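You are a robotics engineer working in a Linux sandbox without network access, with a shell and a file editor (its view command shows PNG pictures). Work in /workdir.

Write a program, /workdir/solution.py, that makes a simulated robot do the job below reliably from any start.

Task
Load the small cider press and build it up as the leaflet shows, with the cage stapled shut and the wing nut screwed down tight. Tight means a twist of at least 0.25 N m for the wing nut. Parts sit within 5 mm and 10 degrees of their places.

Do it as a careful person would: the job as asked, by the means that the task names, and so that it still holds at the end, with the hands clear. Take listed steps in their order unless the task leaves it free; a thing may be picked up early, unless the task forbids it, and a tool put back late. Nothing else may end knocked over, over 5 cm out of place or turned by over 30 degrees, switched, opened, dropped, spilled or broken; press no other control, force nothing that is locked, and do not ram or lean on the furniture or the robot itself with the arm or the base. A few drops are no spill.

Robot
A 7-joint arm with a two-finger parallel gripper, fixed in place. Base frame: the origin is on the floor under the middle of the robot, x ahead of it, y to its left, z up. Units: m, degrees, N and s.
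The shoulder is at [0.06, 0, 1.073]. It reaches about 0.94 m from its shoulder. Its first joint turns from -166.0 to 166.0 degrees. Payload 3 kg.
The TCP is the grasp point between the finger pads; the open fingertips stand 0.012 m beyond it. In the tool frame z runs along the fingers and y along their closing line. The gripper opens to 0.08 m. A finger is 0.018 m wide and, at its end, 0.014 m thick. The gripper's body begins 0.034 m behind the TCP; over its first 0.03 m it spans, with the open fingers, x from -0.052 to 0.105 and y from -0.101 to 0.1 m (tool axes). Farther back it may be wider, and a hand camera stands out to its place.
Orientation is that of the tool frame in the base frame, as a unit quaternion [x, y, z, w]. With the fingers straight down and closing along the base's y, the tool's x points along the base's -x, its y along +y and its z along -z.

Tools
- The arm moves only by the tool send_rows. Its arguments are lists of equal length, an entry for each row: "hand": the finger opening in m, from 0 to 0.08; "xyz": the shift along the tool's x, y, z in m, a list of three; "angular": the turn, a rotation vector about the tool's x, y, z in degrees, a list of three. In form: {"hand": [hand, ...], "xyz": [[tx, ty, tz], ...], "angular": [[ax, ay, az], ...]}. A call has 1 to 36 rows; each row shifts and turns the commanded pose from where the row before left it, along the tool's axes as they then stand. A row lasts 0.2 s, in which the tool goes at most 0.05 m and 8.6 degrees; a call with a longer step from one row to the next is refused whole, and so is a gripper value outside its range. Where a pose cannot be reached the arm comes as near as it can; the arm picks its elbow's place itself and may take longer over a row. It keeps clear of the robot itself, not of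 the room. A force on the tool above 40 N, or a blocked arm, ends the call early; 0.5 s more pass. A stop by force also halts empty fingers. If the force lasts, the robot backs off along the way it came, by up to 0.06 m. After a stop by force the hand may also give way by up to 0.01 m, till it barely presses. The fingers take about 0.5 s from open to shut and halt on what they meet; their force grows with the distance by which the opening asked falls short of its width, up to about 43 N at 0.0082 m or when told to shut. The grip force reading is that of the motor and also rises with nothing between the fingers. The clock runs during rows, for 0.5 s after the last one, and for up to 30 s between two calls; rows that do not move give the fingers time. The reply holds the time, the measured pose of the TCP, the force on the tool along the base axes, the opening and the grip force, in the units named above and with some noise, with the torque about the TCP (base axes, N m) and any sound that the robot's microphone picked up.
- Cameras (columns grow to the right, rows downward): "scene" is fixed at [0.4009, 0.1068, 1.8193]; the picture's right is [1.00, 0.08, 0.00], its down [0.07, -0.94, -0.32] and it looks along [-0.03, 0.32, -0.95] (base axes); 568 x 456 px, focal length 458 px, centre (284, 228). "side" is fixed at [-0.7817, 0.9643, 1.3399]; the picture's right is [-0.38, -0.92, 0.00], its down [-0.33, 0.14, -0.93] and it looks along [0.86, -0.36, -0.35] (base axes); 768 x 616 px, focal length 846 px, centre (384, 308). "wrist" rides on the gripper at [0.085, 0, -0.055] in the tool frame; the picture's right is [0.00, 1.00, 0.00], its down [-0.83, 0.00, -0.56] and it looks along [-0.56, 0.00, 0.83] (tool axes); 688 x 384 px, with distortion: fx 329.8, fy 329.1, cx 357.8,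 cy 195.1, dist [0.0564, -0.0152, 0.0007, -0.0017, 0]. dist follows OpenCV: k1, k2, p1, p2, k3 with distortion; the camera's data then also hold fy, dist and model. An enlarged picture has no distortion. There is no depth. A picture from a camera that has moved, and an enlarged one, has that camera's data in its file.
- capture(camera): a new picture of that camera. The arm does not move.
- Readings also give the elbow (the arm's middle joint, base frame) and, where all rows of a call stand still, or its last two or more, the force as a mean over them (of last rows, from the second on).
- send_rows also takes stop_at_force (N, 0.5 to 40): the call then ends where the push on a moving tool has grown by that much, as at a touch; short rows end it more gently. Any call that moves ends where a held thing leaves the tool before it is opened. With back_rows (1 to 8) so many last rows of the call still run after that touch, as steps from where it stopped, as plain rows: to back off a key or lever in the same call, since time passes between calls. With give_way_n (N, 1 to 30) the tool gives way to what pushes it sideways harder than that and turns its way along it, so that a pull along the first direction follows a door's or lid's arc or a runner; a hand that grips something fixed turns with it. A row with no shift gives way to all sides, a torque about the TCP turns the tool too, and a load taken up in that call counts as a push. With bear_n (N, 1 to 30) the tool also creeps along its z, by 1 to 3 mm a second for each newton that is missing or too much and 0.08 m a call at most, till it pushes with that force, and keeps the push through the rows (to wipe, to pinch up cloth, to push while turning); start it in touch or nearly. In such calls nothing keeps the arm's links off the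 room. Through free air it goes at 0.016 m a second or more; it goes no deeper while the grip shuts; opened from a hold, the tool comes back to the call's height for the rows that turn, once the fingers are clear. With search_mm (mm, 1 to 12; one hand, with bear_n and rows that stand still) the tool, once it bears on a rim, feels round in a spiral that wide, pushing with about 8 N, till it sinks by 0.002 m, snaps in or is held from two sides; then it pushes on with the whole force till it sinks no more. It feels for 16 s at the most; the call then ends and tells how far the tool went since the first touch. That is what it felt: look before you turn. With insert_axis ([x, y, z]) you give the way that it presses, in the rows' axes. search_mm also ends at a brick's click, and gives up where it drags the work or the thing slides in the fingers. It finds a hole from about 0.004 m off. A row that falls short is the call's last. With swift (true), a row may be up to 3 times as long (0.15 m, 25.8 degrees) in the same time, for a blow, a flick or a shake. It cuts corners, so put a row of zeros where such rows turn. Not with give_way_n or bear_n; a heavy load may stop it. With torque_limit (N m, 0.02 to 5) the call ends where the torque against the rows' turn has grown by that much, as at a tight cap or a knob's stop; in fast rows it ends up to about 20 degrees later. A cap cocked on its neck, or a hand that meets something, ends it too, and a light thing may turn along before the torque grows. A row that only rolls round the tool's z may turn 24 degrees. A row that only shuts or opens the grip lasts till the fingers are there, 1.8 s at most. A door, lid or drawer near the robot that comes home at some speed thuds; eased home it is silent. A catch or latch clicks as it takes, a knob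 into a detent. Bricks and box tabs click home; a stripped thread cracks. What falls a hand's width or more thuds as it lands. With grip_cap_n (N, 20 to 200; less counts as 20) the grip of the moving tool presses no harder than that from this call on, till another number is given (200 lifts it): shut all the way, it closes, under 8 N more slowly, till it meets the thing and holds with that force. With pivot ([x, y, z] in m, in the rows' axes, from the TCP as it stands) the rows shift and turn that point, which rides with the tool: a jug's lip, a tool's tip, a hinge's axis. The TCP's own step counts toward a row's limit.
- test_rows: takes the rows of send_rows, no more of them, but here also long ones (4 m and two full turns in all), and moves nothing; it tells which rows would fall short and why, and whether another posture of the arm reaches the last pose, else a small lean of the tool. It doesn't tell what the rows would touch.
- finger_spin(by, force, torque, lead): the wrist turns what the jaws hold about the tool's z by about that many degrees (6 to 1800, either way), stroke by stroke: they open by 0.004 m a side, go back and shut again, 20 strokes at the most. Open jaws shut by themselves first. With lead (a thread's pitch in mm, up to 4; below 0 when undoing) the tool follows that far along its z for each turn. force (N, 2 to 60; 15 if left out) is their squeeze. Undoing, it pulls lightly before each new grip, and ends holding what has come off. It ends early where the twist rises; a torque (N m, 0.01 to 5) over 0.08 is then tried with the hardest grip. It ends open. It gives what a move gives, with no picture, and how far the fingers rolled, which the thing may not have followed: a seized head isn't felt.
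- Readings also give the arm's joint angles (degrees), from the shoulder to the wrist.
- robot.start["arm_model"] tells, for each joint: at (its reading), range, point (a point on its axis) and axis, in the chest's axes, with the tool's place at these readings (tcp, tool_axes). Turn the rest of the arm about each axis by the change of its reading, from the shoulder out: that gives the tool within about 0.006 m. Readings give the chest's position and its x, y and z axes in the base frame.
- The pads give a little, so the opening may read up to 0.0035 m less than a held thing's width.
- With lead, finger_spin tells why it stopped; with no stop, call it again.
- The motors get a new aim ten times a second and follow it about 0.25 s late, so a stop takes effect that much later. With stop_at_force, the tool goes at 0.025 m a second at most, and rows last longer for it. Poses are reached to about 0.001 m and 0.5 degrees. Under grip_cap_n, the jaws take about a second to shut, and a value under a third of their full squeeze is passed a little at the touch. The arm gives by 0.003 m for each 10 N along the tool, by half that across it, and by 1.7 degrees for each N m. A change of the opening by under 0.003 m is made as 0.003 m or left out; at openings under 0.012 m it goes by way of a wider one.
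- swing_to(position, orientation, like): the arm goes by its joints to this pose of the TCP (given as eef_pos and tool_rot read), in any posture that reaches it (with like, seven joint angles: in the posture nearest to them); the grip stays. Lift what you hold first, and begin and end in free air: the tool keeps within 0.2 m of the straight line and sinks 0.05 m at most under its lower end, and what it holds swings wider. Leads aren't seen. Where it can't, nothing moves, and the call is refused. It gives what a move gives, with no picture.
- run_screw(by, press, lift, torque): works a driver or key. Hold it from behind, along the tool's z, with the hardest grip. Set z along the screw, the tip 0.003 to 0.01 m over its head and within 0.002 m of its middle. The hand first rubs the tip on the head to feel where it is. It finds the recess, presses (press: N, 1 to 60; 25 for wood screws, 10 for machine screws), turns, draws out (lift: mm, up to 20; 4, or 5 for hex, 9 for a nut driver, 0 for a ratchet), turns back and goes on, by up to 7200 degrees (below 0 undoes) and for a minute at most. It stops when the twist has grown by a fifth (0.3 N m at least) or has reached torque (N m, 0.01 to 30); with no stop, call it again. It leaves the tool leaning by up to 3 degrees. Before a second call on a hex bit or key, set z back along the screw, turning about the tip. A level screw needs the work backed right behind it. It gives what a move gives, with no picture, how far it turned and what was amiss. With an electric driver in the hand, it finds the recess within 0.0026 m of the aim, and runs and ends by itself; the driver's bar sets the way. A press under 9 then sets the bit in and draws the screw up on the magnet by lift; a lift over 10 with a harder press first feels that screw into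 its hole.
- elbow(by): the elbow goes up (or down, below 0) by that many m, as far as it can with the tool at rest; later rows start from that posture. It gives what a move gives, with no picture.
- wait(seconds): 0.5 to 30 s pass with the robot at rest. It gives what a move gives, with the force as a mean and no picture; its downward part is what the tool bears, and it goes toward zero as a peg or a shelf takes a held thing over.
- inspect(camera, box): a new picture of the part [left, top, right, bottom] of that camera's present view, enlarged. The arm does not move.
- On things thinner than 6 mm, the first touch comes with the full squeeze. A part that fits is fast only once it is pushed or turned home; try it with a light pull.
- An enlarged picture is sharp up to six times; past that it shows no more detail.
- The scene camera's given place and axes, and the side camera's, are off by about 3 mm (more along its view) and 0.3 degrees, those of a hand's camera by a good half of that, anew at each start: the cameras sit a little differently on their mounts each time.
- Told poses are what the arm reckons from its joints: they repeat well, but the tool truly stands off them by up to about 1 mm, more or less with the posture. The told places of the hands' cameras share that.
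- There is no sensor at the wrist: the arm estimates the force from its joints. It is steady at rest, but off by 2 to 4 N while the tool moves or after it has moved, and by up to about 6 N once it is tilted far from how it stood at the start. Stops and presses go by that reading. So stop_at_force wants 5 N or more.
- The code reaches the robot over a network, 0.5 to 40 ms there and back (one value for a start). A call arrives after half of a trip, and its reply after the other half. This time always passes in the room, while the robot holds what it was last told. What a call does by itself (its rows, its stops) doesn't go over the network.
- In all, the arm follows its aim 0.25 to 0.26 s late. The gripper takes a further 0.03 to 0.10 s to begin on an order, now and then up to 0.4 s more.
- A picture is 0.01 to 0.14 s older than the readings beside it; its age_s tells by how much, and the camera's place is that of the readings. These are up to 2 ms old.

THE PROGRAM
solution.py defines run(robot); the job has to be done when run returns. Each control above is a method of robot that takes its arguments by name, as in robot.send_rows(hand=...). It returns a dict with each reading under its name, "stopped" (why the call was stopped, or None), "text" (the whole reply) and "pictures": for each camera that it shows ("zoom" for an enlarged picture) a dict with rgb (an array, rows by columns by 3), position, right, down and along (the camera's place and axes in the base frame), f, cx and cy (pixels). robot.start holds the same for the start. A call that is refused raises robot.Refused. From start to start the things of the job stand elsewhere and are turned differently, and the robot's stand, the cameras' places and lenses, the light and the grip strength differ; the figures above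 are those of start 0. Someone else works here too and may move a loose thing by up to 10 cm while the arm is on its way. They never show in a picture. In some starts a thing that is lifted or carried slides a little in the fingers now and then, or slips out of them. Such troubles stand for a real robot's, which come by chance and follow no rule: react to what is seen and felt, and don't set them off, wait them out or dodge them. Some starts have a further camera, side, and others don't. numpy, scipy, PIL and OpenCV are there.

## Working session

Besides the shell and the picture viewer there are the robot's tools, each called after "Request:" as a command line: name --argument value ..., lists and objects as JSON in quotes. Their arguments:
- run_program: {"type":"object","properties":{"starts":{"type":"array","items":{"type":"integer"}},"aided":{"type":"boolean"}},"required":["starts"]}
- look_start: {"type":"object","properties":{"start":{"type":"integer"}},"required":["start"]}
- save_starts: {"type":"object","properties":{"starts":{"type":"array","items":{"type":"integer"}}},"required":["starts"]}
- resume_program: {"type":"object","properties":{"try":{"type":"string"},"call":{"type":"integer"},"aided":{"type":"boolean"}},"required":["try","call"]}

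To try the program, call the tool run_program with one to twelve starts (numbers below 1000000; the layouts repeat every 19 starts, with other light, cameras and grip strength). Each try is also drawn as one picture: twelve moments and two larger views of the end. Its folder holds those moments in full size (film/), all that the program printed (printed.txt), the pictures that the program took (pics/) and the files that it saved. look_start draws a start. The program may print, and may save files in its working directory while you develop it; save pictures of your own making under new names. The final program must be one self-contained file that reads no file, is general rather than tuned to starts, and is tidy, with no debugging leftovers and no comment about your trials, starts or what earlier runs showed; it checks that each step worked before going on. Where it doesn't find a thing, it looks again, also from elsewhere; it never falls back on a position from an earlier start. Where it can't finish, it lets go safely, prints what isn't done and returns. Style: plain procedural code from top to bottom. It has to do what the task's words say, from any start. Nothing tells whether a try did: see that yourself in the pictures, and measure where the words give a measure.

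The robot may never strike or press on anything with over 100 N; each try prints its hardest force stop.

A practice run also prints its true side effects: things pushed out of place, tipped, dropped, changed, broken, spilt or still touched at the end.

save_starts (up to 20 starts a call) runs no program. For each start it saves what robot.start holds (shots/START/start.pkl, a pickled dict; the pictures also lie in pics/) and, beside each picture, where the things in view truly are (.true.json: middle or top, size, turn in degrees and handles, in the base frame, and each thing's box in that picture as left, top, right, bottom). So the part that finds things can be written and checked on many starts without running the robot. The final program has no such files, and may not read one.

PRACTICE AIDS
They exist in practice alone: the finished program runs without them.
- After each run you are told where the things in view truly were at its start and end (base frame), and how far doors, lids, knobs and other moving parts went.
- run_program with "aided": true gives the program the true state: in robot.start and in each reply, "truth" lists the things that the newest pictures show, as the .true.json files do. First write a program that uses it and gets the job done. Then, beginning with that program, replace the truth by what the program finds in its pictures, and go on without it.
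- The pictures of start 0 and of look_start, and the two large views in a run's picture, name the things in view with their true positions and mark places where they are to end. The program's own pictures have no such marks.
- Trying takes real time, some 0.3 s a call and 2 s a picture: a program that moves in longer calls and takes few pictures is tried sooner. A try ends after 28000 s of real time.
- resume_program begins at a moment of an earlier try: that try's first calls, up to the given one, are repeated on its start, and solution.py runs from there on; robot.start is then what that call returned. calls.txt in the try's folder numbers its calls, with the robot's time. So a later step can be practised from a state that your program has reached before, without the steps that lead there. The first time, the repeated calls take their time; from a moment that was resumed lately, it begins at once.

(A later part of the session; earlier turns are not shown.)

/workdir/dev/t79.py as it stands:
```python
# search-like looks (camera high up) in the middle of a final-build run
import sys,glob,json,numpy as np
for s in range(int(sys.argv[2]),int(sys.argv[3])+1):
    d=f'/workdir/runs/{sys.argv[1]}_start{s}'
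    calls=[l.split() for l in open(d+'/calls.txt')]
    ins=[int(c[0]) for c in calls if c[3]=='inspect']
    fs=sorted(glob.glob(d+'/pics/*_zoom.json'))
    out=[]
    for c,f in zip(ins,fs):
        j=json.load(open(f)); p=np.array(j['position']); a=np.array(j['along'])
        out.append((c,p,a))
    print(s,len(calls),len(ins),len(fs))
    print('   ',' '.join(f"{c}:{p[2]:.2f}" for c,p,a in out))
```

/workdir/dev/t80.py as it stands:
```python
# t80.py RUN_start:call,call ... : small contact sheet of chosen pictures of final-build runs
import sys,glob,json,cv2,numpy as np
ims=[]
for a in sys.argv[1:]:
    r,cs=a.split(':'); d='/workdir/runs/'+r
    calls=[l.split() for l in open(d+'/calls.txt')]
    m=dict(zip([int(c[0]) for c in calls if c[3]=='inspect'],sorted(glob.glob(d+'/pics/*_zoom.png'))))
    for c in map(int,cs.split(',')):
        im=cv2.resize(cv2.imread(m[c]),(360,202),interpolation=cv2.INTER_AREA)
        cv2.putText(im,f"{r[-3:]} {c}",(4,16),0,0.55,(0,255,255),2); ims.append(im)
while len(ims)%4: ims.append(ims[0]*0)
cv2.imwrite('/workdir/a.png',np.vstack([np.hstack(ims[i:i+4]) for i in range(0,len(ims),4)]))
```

```bash
cd /workdir; cmp solution.py final_f.py && echo same; ls runs/095_start159; cat runs/095_start159/printed.txt; cat dev/m84.py; python3 dev/t79.py 095 159 170
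```

```text
same
calls.txt
film
film.png
pics
printed.txt
solution.py
Not done: no staple can be reached. Still to be fitted: staple, board, block, plate, nut.
import numpy as np
E = {
147:".367 .508 .815 135;.364 .505 .83 135;.335 .583 .871 -48;.412 .554 .864 -45;.376 .545 .888 134;.411 .552 .815 -45;.414 .555 .83 -45;.443 .476 .871 -48;.367 .509 .864 135;.403 .518 .888 -45;.389 .531 .908 0;.389 .53 .934 0",
148:".412 .41 .815 -45;.364 .364 .83 135;.336 .442 .871 -49;.412 .41 .864 -45;.403 .375 .888 -45;.368 .366 .815 136;.415 .412 .83 -46;.442 .334 .871 -46;.367 .366 .864 135;.376 .402 .888 135;.389 .389 .908 0;.389 .389 .934 0",
149:".473 .474 .815 134;.52 .52 .83 -44;.442 .548 .871 -46;.473 .473 .864 135;.509 .482 .888 -45;.518 .516 .815 -44;.471 .47 .83 135;.55 .442 .871 -46;.519 .518 .864 -45;.482 .51 .888 -45;.495 .495 .908 0;.495 .495 .934 0",
150:".508 .437 .815 135;.505 .435 .83 136;.584 .408 .871 -45;.553 .483 .864 -45;.543 .446 .888 135;.553 .482 .815 -44;.555 .485 .83 -45;.475 .513 .871 -45;.508 .437 .864 135;.518 .475 .888 135;.53 .46 .908 0;.53 .46 .934 0",
151:".481 .552 .815 -46;.483 .556 .83 -45;.405 .584 .871 136;.481 .554 .864 -45;.472 .517 .888 136;.438 .508 .815 135;.434 .506 .83 135;.512 .477 .871 -44;.437 .509 .864 135;.445 .543 .888 -45;.459 .53 .908 0;.46 .53 .934 0",
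152:".332 .544 .815 135;.329 .541 .83 135;.408 .512 .871 -46;.376 .59 .864 -45;.367 .554 .888 -45;.376 .589 .815 -45;.379 .591 .83 -45;.3 .619 .871 -45;.331 .544 .864 135;.34 .58 .888 136;.354 .566 .908 0;.353 .566 .934 0",
153:".447 .446 .815 -44;.449 .449 .83 -45;.478 .37 .871 -45;.402 .402 .864 135;.412 .438 .888 -46;.403 .402 .815 136;.399 .399 .83 135;.371 .478 .871 -46;.448 .446 .864 -45;.437 .409 .888 134;.425 .425 .908 0;.424 .424 .934 0",
154:".543 -.332 .815 44;.589 -.379 .83 -135;.511 -.408 .871 -135;.586 -.378 .865 -135;.549 -.369 .888 45;.587 -.377 .815 46;.54 -.331 .83 45;.618 -.302 .871 46;.542 -.334 .864 45;.577 -.342 .888 -135;.566 -.354 .908 0;.566 -.354 .934 0",
155:".438 .367 .815 135;.435 .365 .83 135;.406 .443 .871 -47;.482 .412 .864 -45;.475 .377 .888 -45;.483 .41 .815 -46;.485 .413 .83 -44;.514 .335 .871 -47;.438 .367 .864 135;.447 .404 .888 -45;.46 .389 .908 0;.46 .389 .934 0",
156:".403 .402 .815 136;.399 .399 .83 135;.37 .477 .871 -45;.447 .447 .864 -45;.439 .411 .888 -46;.447 .447 .815 -45;.449 .449 .83 -44;.479 .371 .871 -46;.402 .402 .864 135;.412 .439 .888 134;.425 .425 .908 0;.424 .424 .934 0",
157:".25 .468 .815 -179;.249 .535 .83 0;.325 .5 .871 1;.249 .532 .864 -1;.269 .5 .888 -180;.25 .531 .815 0;.25 .465 .83 -180;.173 .5 .871 1;.249 .468 .864 180;.23 .501 .888 0;.249 .5 .908 0;.25 .5 .934 0",
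158:".368 .51 .815 135;.414 .555 .83 -45;.335 .583 .871 -46;.367 .509 .864 135;.375 .545 .888 -46;.411 .552 .815 -45;.364 .505 .83 135;.443 .476 .871 -45;.412 .553 .864 -46;.402 .518 .888 -46;.389 .531 .908 0;.389 .53 .934 0"}
K='bundle cage staple board block'.split()*2+['plate','nut']
NOM=dict(bundle=(0,31,815),cage=(0,34.5,830),staple=(76,0,871),board=(0,31,864),block=(19.1,0,888),plate=(0,0,908),nut=(0,0,934))
for s,t in E.items():
    a=np.array([r.split() for r in t.split(';')],float); c=a[-1,:2]
    yaw=round(a[1,3]/45)*45; r=np.radians(yaw); R=np.array([[np.cos(r),np.sin(r)],[-np.sin(r),np.cos(r)]])
    d=[];an=[]
    for k,p in zip(K,a):
        q=np.r_[np.abs(R@(p[:2]-c))*1000,p[2]*1000]
        d.append(np.linalg.norm(q-NOM[k])); an.append(0 if k in('plate','nut') else abs((p[3]-yaw+90)%180-90))
    print(s,'worst %.1f mm (%s), %.0f deg'%(max(d),K[int(np.argmax(d))],max(an)))
159 192 51 51
    10:1.90 11:1.90 12:1.90 13:1.90 14:1.90 15:1.90 16:1.90 17:1.90 18:1.90 26:1.13 28:1.13 30:1.13 33:0.94 35:0.90 40:0.91 42:0.94 50:0.99 53:0.94 55:0.90 61:0.91 66:1.05 70:0.95 72:0.91 78:0.91 80:0.95 88:1.00 91:1.00 93:0.95 99:0.96 101:0.99 109:1.04 112:0.99 114:0.95 119:0.96 122:0.99 128:0.99 136:1.04 139:0.91 141:0.86 146:0.87 150:0.97 157:1.01 163:0.91 165:0.86 170:0.87 177:1.03 179:1.03 182:1.01 185:1.01 188:1.01 190:1.01
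160 548 129 129
    5:1.89 6:1.89 7:1.89 8:1.89 9:1.89 10:1.89 11:1.89 12:1.89 13:1.89 19:1.13 21:1.13 23:1.13 26:0.94 28:0.90 33:0.91 35:0.94 42:0.99 49:0.94 51:0.90 55:0.91 57:0.94 63:0.98 69:1.00 71:0.95 76:0.96 78:1.00 86:1.04 89:1.00 91:0.95 96:0.96 98:0.99 107:1.04 110:0.91 112:0.86 118:0.87 122:0.97 128:1.00 134:0.91 136:0.87 140:0.87 142:0.97 149:1.00 152:0.84 154:0.80 160:0.81 162:0.92 170:0.95 173:0.90 175:0.86 180:0.86 182:0.85 189:0.89 192:0.92 194:0.88 198:0.88 200:1.00 207:1.03 213:0.93 215:0.89 221:0.89 223:0.89 231:0.94 234:0.88 236:0.84 240:0.85 245:1.03 247:1.03 251:0.92 253:0.88 263:0.93 265:0.89 270:0.89 272:0.88 279:0.93 282:0.90 284:0.86 288:0.86 290:0.98 298:1.03 301:0.93 305:0.93 307:0.88 312:0.89 314:0.88 320:0.93 325:0.88 327:0.84 333:0.85 335:0.97 343:1.02 348:0.89 350:0.85 354:0.85 356:1.03 364:1.05 369:0.88 371:0.84 377:0.84 382:1.21 385:0.92 387:0.88 391:0.89 398:0.79 408:1.04 410:1.04 414:0.93 416:0.88 423:0.89 429:1.04 434:0.85 436:0.81 440:0.82 442:1.07 455:1.00 462:1.00 469:1.00 475:1.00 482:1.00 488:1.00 494:0.99 499:0.99 506:0.99 512:0.99 518:0.99 523:0.99 531:0.99 541:0.99 545:1.15 547:1.15
161 482 109 109
    10:1.91 11:1.91 12:1.91 13:1.91 14:1.91 15:1.91 16:1.91 17:1.91 18:1.91 25:1.13 27:1.13 29:1.13 34:0.94 36:0.90 42:1.05 44:1.06 47:0.95 49:0.91 54:0.91 56:0.95 63:0.99 68:0.94 70:0.90 74:0.91 76:0.94 82:0.99 85:1.00 87:0.96 93:0.96 95:0.99 102:1.04 107:0.95 109:0.91 115:0.91 117:0.90 125:0.95 132:0.99 134:0.95 138:0.96 140:0.99 148:1.04 153:0.91 155:0.86 160:0.87 162:0.97 169:1.01 172:0.92 174:0.88 180:0.88 182:0.98 190:1.02 196:0.92 198:0.88 202:0.88 204:1.00 210:1.00 216:1.00 223:1.00 230:1.03 235:0.88 237:0.84 241:0.85 243:0.84 250:0.88 253:0.92 255:0.88 260:0.88 264:1.00 270:1.03 276:0.88 278:0.84 282:0.85 284:0.97 292:1.02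 301:0.93 303:0.89 309:0.89 313:0.88 320:0.93 323:0.90 325:0.86 331:0.86 333:0.98 339:1.03 344:0.90 346:0.86 352:0.86 354:1.05 362:1.06 368:0.88 370:0.84 374:0.84 376:1.02 388:1.00 395:1.00 400:1.00 407:1.00 413:1.00 420:0.99 427:0.99 434:0.99 441:0.99 448:0.99 454:0.99 460:0.99 467:0.99 475:0.99 479:1.15 481:1.15
162 448 105 105
    6:1.91 7:1.91 8:1.91 9:1.91 10:1.91 11:1.91 12:1.91 13:1.91 14:1.91 21:1.13 23:1.13 27:1.13 30:0.94 32:0.90 36:0.91 38:0.94 45:0.99 48:0.94 50:0.90 56:0.95 58:0.91 64:0.91 66:0.95 72:0.99 75:1.00 79:1.03 81:1.03 83:1.03 85:0.98 92:0.99 94:0.94 99:0.95 107:0.94 113:0.98 116:1.00 118:0.95 123:0.96 125:0.99 134:1.04 140:0.87 142:0.83 146:0.84 148:0.88 156:0.93 159:1.04 161:1.00 167:1.00 169:1.00 171:0.99 178:1.04 183:0.91 185:0.86 191:0.87 193:0.97 200:1.01 203:0.91 205:0.87 211:0.87 216:0.97 222:1.01 227:0.92 229:0.88 235:0.88 237:1.00 244:1.02 248:0.92 250:0.88 256:0.88 258:1.00 265:1.02 270:0.88 272:0.84 278:0.85 280:0.97 287:1.02 290:0.89 292:0.84 298:0.85 300:0.97 307:1.02 312:0.89 314:0.85 318:0.85 320:1.03 328:1.04 333:0.88 335:0.84 340:0.84 342:1.02 356:1.00 361:1.00 368:1.00 373:1.00 380:1.00 387:1.00 394:1.00 399:0.99 406:0.99 413:0.99 419:0.99 426:0.99 433:0.99 441:0.99 445:1.15 447:1.15
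163 440 98 98
    8:1.88 9:1.88 10:1.88 11:1.88 12:1.88 13:1.88 14:1.88 15:1.88 16:1.88 24:1.13 26:1.13 28:1.13 33:0.94 35:0.90 39:0.91 43:0.95 50:0.99 55:0.94 57:0.90 63:0.91 67:0.95 74:0.99 79:0.99 81:0.95 86:0.96 88:0.99 97:1.04 103:0.95 105:0.91 109:0.91 111:0.90 118:0.95 124:0.99 126:0.95 130:0.96 132:0.99 140:1.04 145:0.91 147:0.86 153:0.87 155:0.97 163:1.01 166:0.96 168:0.92 173:0.92 177:1.02 183:1.06 186:0.92 188:0.88 193:0.88 196:1.00 203:1.03 206:0.91 208:0.87 213:0.87 215:0.86 221:0.91 226:0.92 228:0.88 233:0.88 235:1.00 241:1.02 248:0.88 250:0.84 255:0.85 257:0.97 264:1.02 271:0.91 275:0.90 277:0.85 283:0.86 287:0.98 293:1.03 298:0.89 300:0.85 306:0.85 308:1.03 316:1.04 321:0.89 323:0.85 327:0.86 329:1.04 341:1.00 346:1.00 352:1.00 359:1.00 365:1.00 370:1.00 377:0.99 384:0.99 391:0.99 398:0.99 405:0.99 411:0.99 419:0.99 433:0.99 437:1.15 439:1.15
164 384 87 87
    5:1.90 6:1.90 7:1.90 8:1.90 9:1.90 10:1.90 11:1.90 12:1.90 13:1.90 21:1.13 23:1.13 25:1.13 28:0.94 30:0.90 36:0.91 38:0.94 45:0.99 48:0.94 50:0.90 56:0.91 58:0.94 66:0.98 69:1.00 71:0.95 77:0.96 79:0.99 87:1.04 92:0.87 94:0.83 98:0.84 110:0.87 119:0.92 122:0.91 124:0.86 130:0.87 132:0.97 140:1.01 143:0.92 145:0.88 151:0.88 156:0.98 162:1.02 165:0.92 167:0.88 173:0.88 175:1.00 183:1.02 188:0.92 190:0.88 195:0.88 199:1.00 205:1.02 209:0.88 211:0.84 216:0.85 220:0.97 226:1.02 229:0.88 231:0.84 236:0.85 238:0.97 244:1.02 249:0.90 251:0.86 257:0.86 259:1.04 267:1.06 272:0.88 274:0.84 279:0.84 281:1.02 293:1.00 300:1.00 306:1.00 312:1.00 318:1.00 323:1.00 329:0.99 336:0.99 342:0.99 348:0.99 354:0.99 360:0.99 366:0.99 377:0.99 381:1.15 383:1.15
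165 462 100 100
    9:1.88 10:1.88 11:1.88 12:1.88 13:1.88 14:1.88 15:1.88 16:1.88 17:1.88 26:1.13 28:1.13 30:1.13 35:0.94 37:0.90 41:0.91 43:0.94 50:0.99 53:0.94 55:0.90 59:0.91 63:0.95 69:0.98 72:1.00 74:0.96 79:0.96 81:0.99 89:1.04 99:0.88 101:0.83 106:0.84 113:1.07 119:0.86 121:0.82 125:0.83 140:0.90 168:1.07 171:1.00 173:0.95 179:0.96 184:1.07 187:0.99 189:0.95 194:0.96 196:0.99 204:1.04 210:0.91 212:0.86 216:0.87 218:0.97 225:1.00 229:0.92 231:0.88 237:0.88 239:0.98 247:1.02 250:0.92 252:0.88 258:0.88 260:1.00 266:1.02 269:0.92 271:0.88 277:0.88 279:1.00 287:1.03 290:0.89 292:0.84 298:0.85 300:0.97 308:1.02 311:0.88 313:0.84 319:0.85 323:0.97 329:1.02 334:0.89 336:0.85 340:0.85 342:1.03 350:1.05 353:0.90 355:0.86 361:0.87 363:1.04 375:1.00 381:1.00 388:1.00 393:1.00 399:1.00 404:1.00 410:0.99 417:1.00 424:0.99 429:0.99 435:0.99 440:0.99 446:0.99 455:0.99 459:1.15 461:1.15
166 419 95 95
    5:1.88 6:1.88 7:1.88 8:1.88 9:1.88 10:1.88 11:1.88 12:1.88 13:1.88 20:1.13 22:1.13 24:1.13 27:0.94 29:0.90 34:0.91 36:0.95 43:0.98 47:0.94 49:0.90 54:0.91 56:0.95 62:0.98 65:1.00 67:0.95 72:0.96 74:0.99 83:1.04 89:0.87 91:0.83 97:0.84 99:0.87 101:0.87 107:0.87 116:0.92 119:0.91 121:0.87 126:0.87 130:0.97 137:1.01 141:0.92 143:0.88 148:0.88 150:0.98 157:1.02 160:0.92 162:0.88 168:0.88 170:1.00 178:1.03 183:0.92 185:0.88 191:0.88 193:1.00 201:1.03 204:0.88 206:0.84 211:0.85 213:0.97 221:1.02 224:0.88 226:0.84 235:1.03 237:1.03 240:0.92 242:0.88 251:0.88 253:0.84 257:0.85 259:0.97 266:1.02 271:0.90 273:0.86 279:0.86 283:1.05 290:1.06 296:0.88 298:0.84 304:0.84 306:1.02 318:1.00 325:1.00 332:1.00 339:1.00 346:1.00 353:1.00 360:1.00 367:0.99 372:0.99 378:0.99 384:0.99 391:0.99 399:0.99 412:0.99 416:1.15 418:1.15
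167 487 107 107
    5:1.88 6:1.88 7:1.88 8:1.88 9:1.88 10:1.88 11:1.88 12:1.88 13:1.88 21:1.13 23:1.13 25:1.13 30:0.94 34:0.95 36:0.91 40:0.91 42:0.95 50:0.99 56:0.89 58:0.85 62:0.86 66:0.90 73:0.93 76:1.00 78:0.96 84:0.96 86:1.00 95:1.04 100:1.00 102:0.95 107:0.96 109:0.99 115:0.99 120:0.99 129:1.04 132:0.91 134:0.87 140:0.87 145:0.97 153:1.01 156:0.92 158:0.88 164:0.88 166:0.98 174:1.02 179:0.92 181:0.88 186:0.88 188:1.00 195:1.00 202:1.00 207:1.00 215:1.02 219:0.92 221:0.88 227:0.88 233:1.04 236:0.93 238:0.89 243:0.89 247:0.86 257:1.06 261:0.90 263:0.86 268:0.86 273:0.84 283:1.06 288:0.92 290:0.88 294:0.88 296:1.00 304:1.02 308:0.90 310:0.85 315:0.86 317:0.98 324:1.03 328:0.88 330:0.84 336:0.85 338:0.97 344:1.02 347:0.89 349:0.85 355:0.85 357:1.03 365:1.05 368:0.88 370:0.84 376:0.84 378:1.02 389:1.00 394:1.00 401:1.00 408:1.00 414:1.00 421:1.00 428:0.99 434:0.99 441:0.99 448:0.99 453:0.99 460:0.99 466:0.99 480:0.99 484:1.15 486:1.15
168 443 101 101
    9:1.93 10:1.93 11:1.93 12:1.93 13:1.93 14:1.93 15:1.93 16:1.93 17:1.93 24:1.13 26:1.13 30:1.13 33:0.94 35:0.90 39:0.91 41:0.94 47:0.98 50:0.94 52:0.90 58:0.91 60:0.94 66:0.98 69:1.00 71:0.95 75:0.96 77:0.99 85:1.04 90:0.87 92:0.83 96:0.84 104:0.87 113:0.92 116:0.90 118:0.86 124:0.87 128:0.96 134:1.00 138:0.91 140:0.86 146:0.87 152:0.96 158:1.00 163:0.92 165:0.88 169:0.88 171:1.00 177:1.02 180:0.88 182:0.84 187:0.85 191:0.83 197:0.88 200:0.92 202:0.88 207:0.88 212:1.00 218:1.03 221:0.88 223:0.84 228:0.85 231:0.97 238:1.02 243:0.93 245:0.88 249:0.89 253:0.88 259:0.93 264:0.88 266:0.84 274:1.03 276:1.03 279:0.88 281:0.84 287:0.85 289:0.97 296:1.02 301:0.89 303:0.85 308:0.85 310:1.04 317:1.05 321:0.88 323:0.84 328:0.84 330:1.03 345:1.00 350:1.00 357:1.00 363:1.00 370:1.00 377:1.00 382:0.99 388:0.99 395:0.99 402:0.99 409:0.99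 416:0.99 423:0.99 436:0.99 440:1.15 442:1.15
169 535 120 120
    10:1.86 11:1.86 12:1.86 13:1.86 14:1.86 15:1.86 16:1.86 17:1.86 18:1.86 25:1.13 27:1.13 29:1.13 32:0.94 36:0.94 38:0.90 44:0.90 46:0.94 54:0.98 59:0.95 61:0.91 65:0.91 71:1.05 74:0.94 76:0.90 82:0.91 86:0.94 94:0.98 99:1.00 101:0.96 105:0.96 107:0.99 112:1.00 119:1.05 122:0.90 124:0.86 130:0.86 135:0.85 141:0.90 146:0.99 148:0.95 152:0.96 154:0.99 162:1.04 165:0.91 167:0.86 173:0.87 177:0.97 183:1.01 189:0.91 191:0.86 196:0.87 198:0.97 204:1.01 209:0.92 211:0.88 216:0.88 221:1.00 229:1.02 232:0.93 234:0.89 240:0.89 242:1.01 249:1.01 256:1.03 261:0.88 263:0.84 269:0.85 274:1.03 277:0.92 279:0.88 285:0.89 291:0.82 298:0.86 301:1.07 303:1.07 306:1.00 308:0.96 314:0.96 321:1.03 324:0.92 326:0.88 330:0.89 338:0.82 347:0.86 350:1.07 353:0.99 355:0.94 360:0.95 365:0.92 372:0.97 377:0.90 379:0.85 383:0.86 387:0.98 393:1.03 398:0.89 400:0.85 405:0.85 407:1.04 413:1.04 416:0.87 418:0.82 423:0.83 427:1.01 437:1.00 444:1.00 451:1.00 458:1.00 464:1.00 471:1.00 477:0.99 484:0.99 489:0.99 496:0.99 503:0.99 510:0.99 518:0.99 528:0.99 532:1.15 534:1.15
170 407 92 92
    9:1.89 10:1.89 11:1.89 12:1.89 13:1.89 14:1.89 15:1.89 16:1.89 17:1.89 24:1.13 26:1.13 30:1.13 33:0.94 35:0.90 39:0.91 41:0.94 49:0.98 55:0.94 57:0.90 63:0.91 68:0.95 74:0.98 79:1.00 81:0.95 85:0.96 87:1.00 95:1.04 100:0.94 102:0.89 106:0.90 109:0.89 115:0.94 118:0.99 120:0.95 125:0.96 127:0.99 136:1.04 142:0.91 144:0.86 148:0.87 150:0.97 156:1.01 159:0.92 161:0.88 167:0.88 169:0.98 176:1.02 179:0.92 181:0.88 186:0.88 188:1.00 196:1.02 201:0.92 203:0.88 207:0.88 211:1.00 217:1.02 222:0.90 224:0.86 229:0.86 231:0.98 238:1.03 243:0.90 245:0.86 249:0.86 253:0.98 259:1.03 264:0.89 266:0.85 270:0.85 272:1.03 280:1.05 286:0.89 288:0.85 293:0.86 295:1.04 310:1.00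 316:1.00 323:1.00 329:1.00 335:1.00 342:1.00 349:1.00 356:0.99 363:0.99 370:0.99 375:0.99 382:0.99 390:0.99 400:0.99 404:1.15 406:1.15
```

View /workdir/runs/095_start159/film.png

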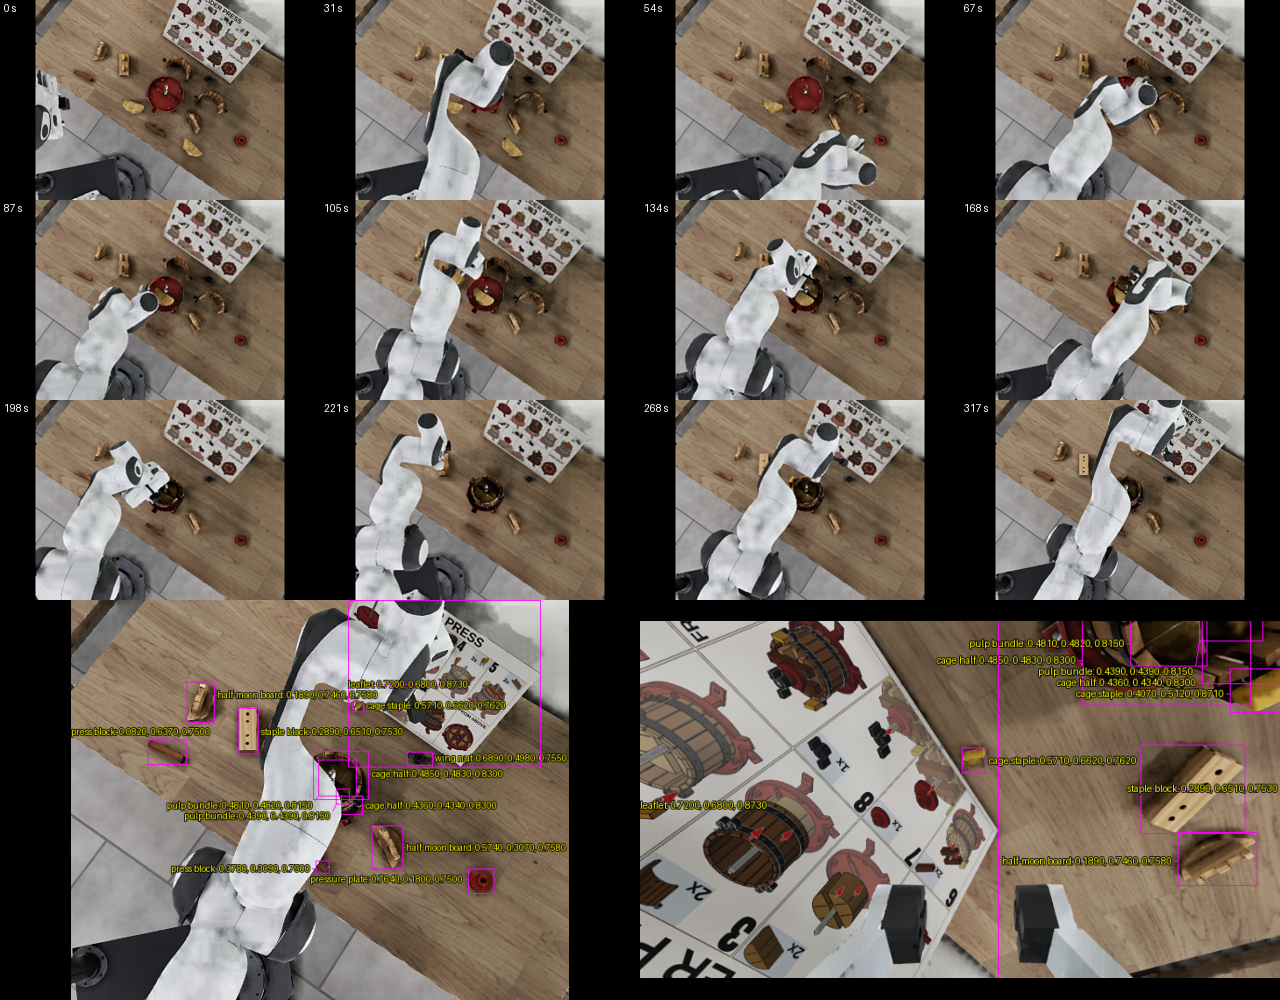

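```bash
cd /workdir; export OMP_NUM_THREADS=1 OPENBLAS_NUM_THREADS=1; sed -n 160,195p runs/095_start159/calls.txt | cut -c1-200; python3 dev/t80.py 095_start159:170,177,179,182,185,190
```

```text
160 253.5 s swing_to
161 254.6 s swing_to
162 255.5 s send_rows
163 255.5 s inspect
164 258.2 s send_rows
165 258.2 s inspect
166 260.1 s send_rows
167 261.0 s send_rows
168 262.4 s send_rows
169 264.3 s send_rows
170 264.3 s inspect
171 268.0 s send_rows
172 268.9 s send_rows
173 269.9 s send_rows
174 273.3 s send_rows
175 274.4 s swing_to
176 275.4 s swing_to
177 275.4 s inspect
178 280.2 s send_rows
179 280.3 s inspect
180 288.0 s send_rows
181 291.0 s send_rows
182 291.0 s inspect
183 298.0 s send_rows
184 298.7 s send_rows
185 298.8 s inspect
186 305.3 s send_rows
187 306.1 s send_rows
188 306.1 s inspect
189 308.8 s send_rows
190 308.9 s inspect
191 316.1 s send_rows
192 317.2 s send_rows
```

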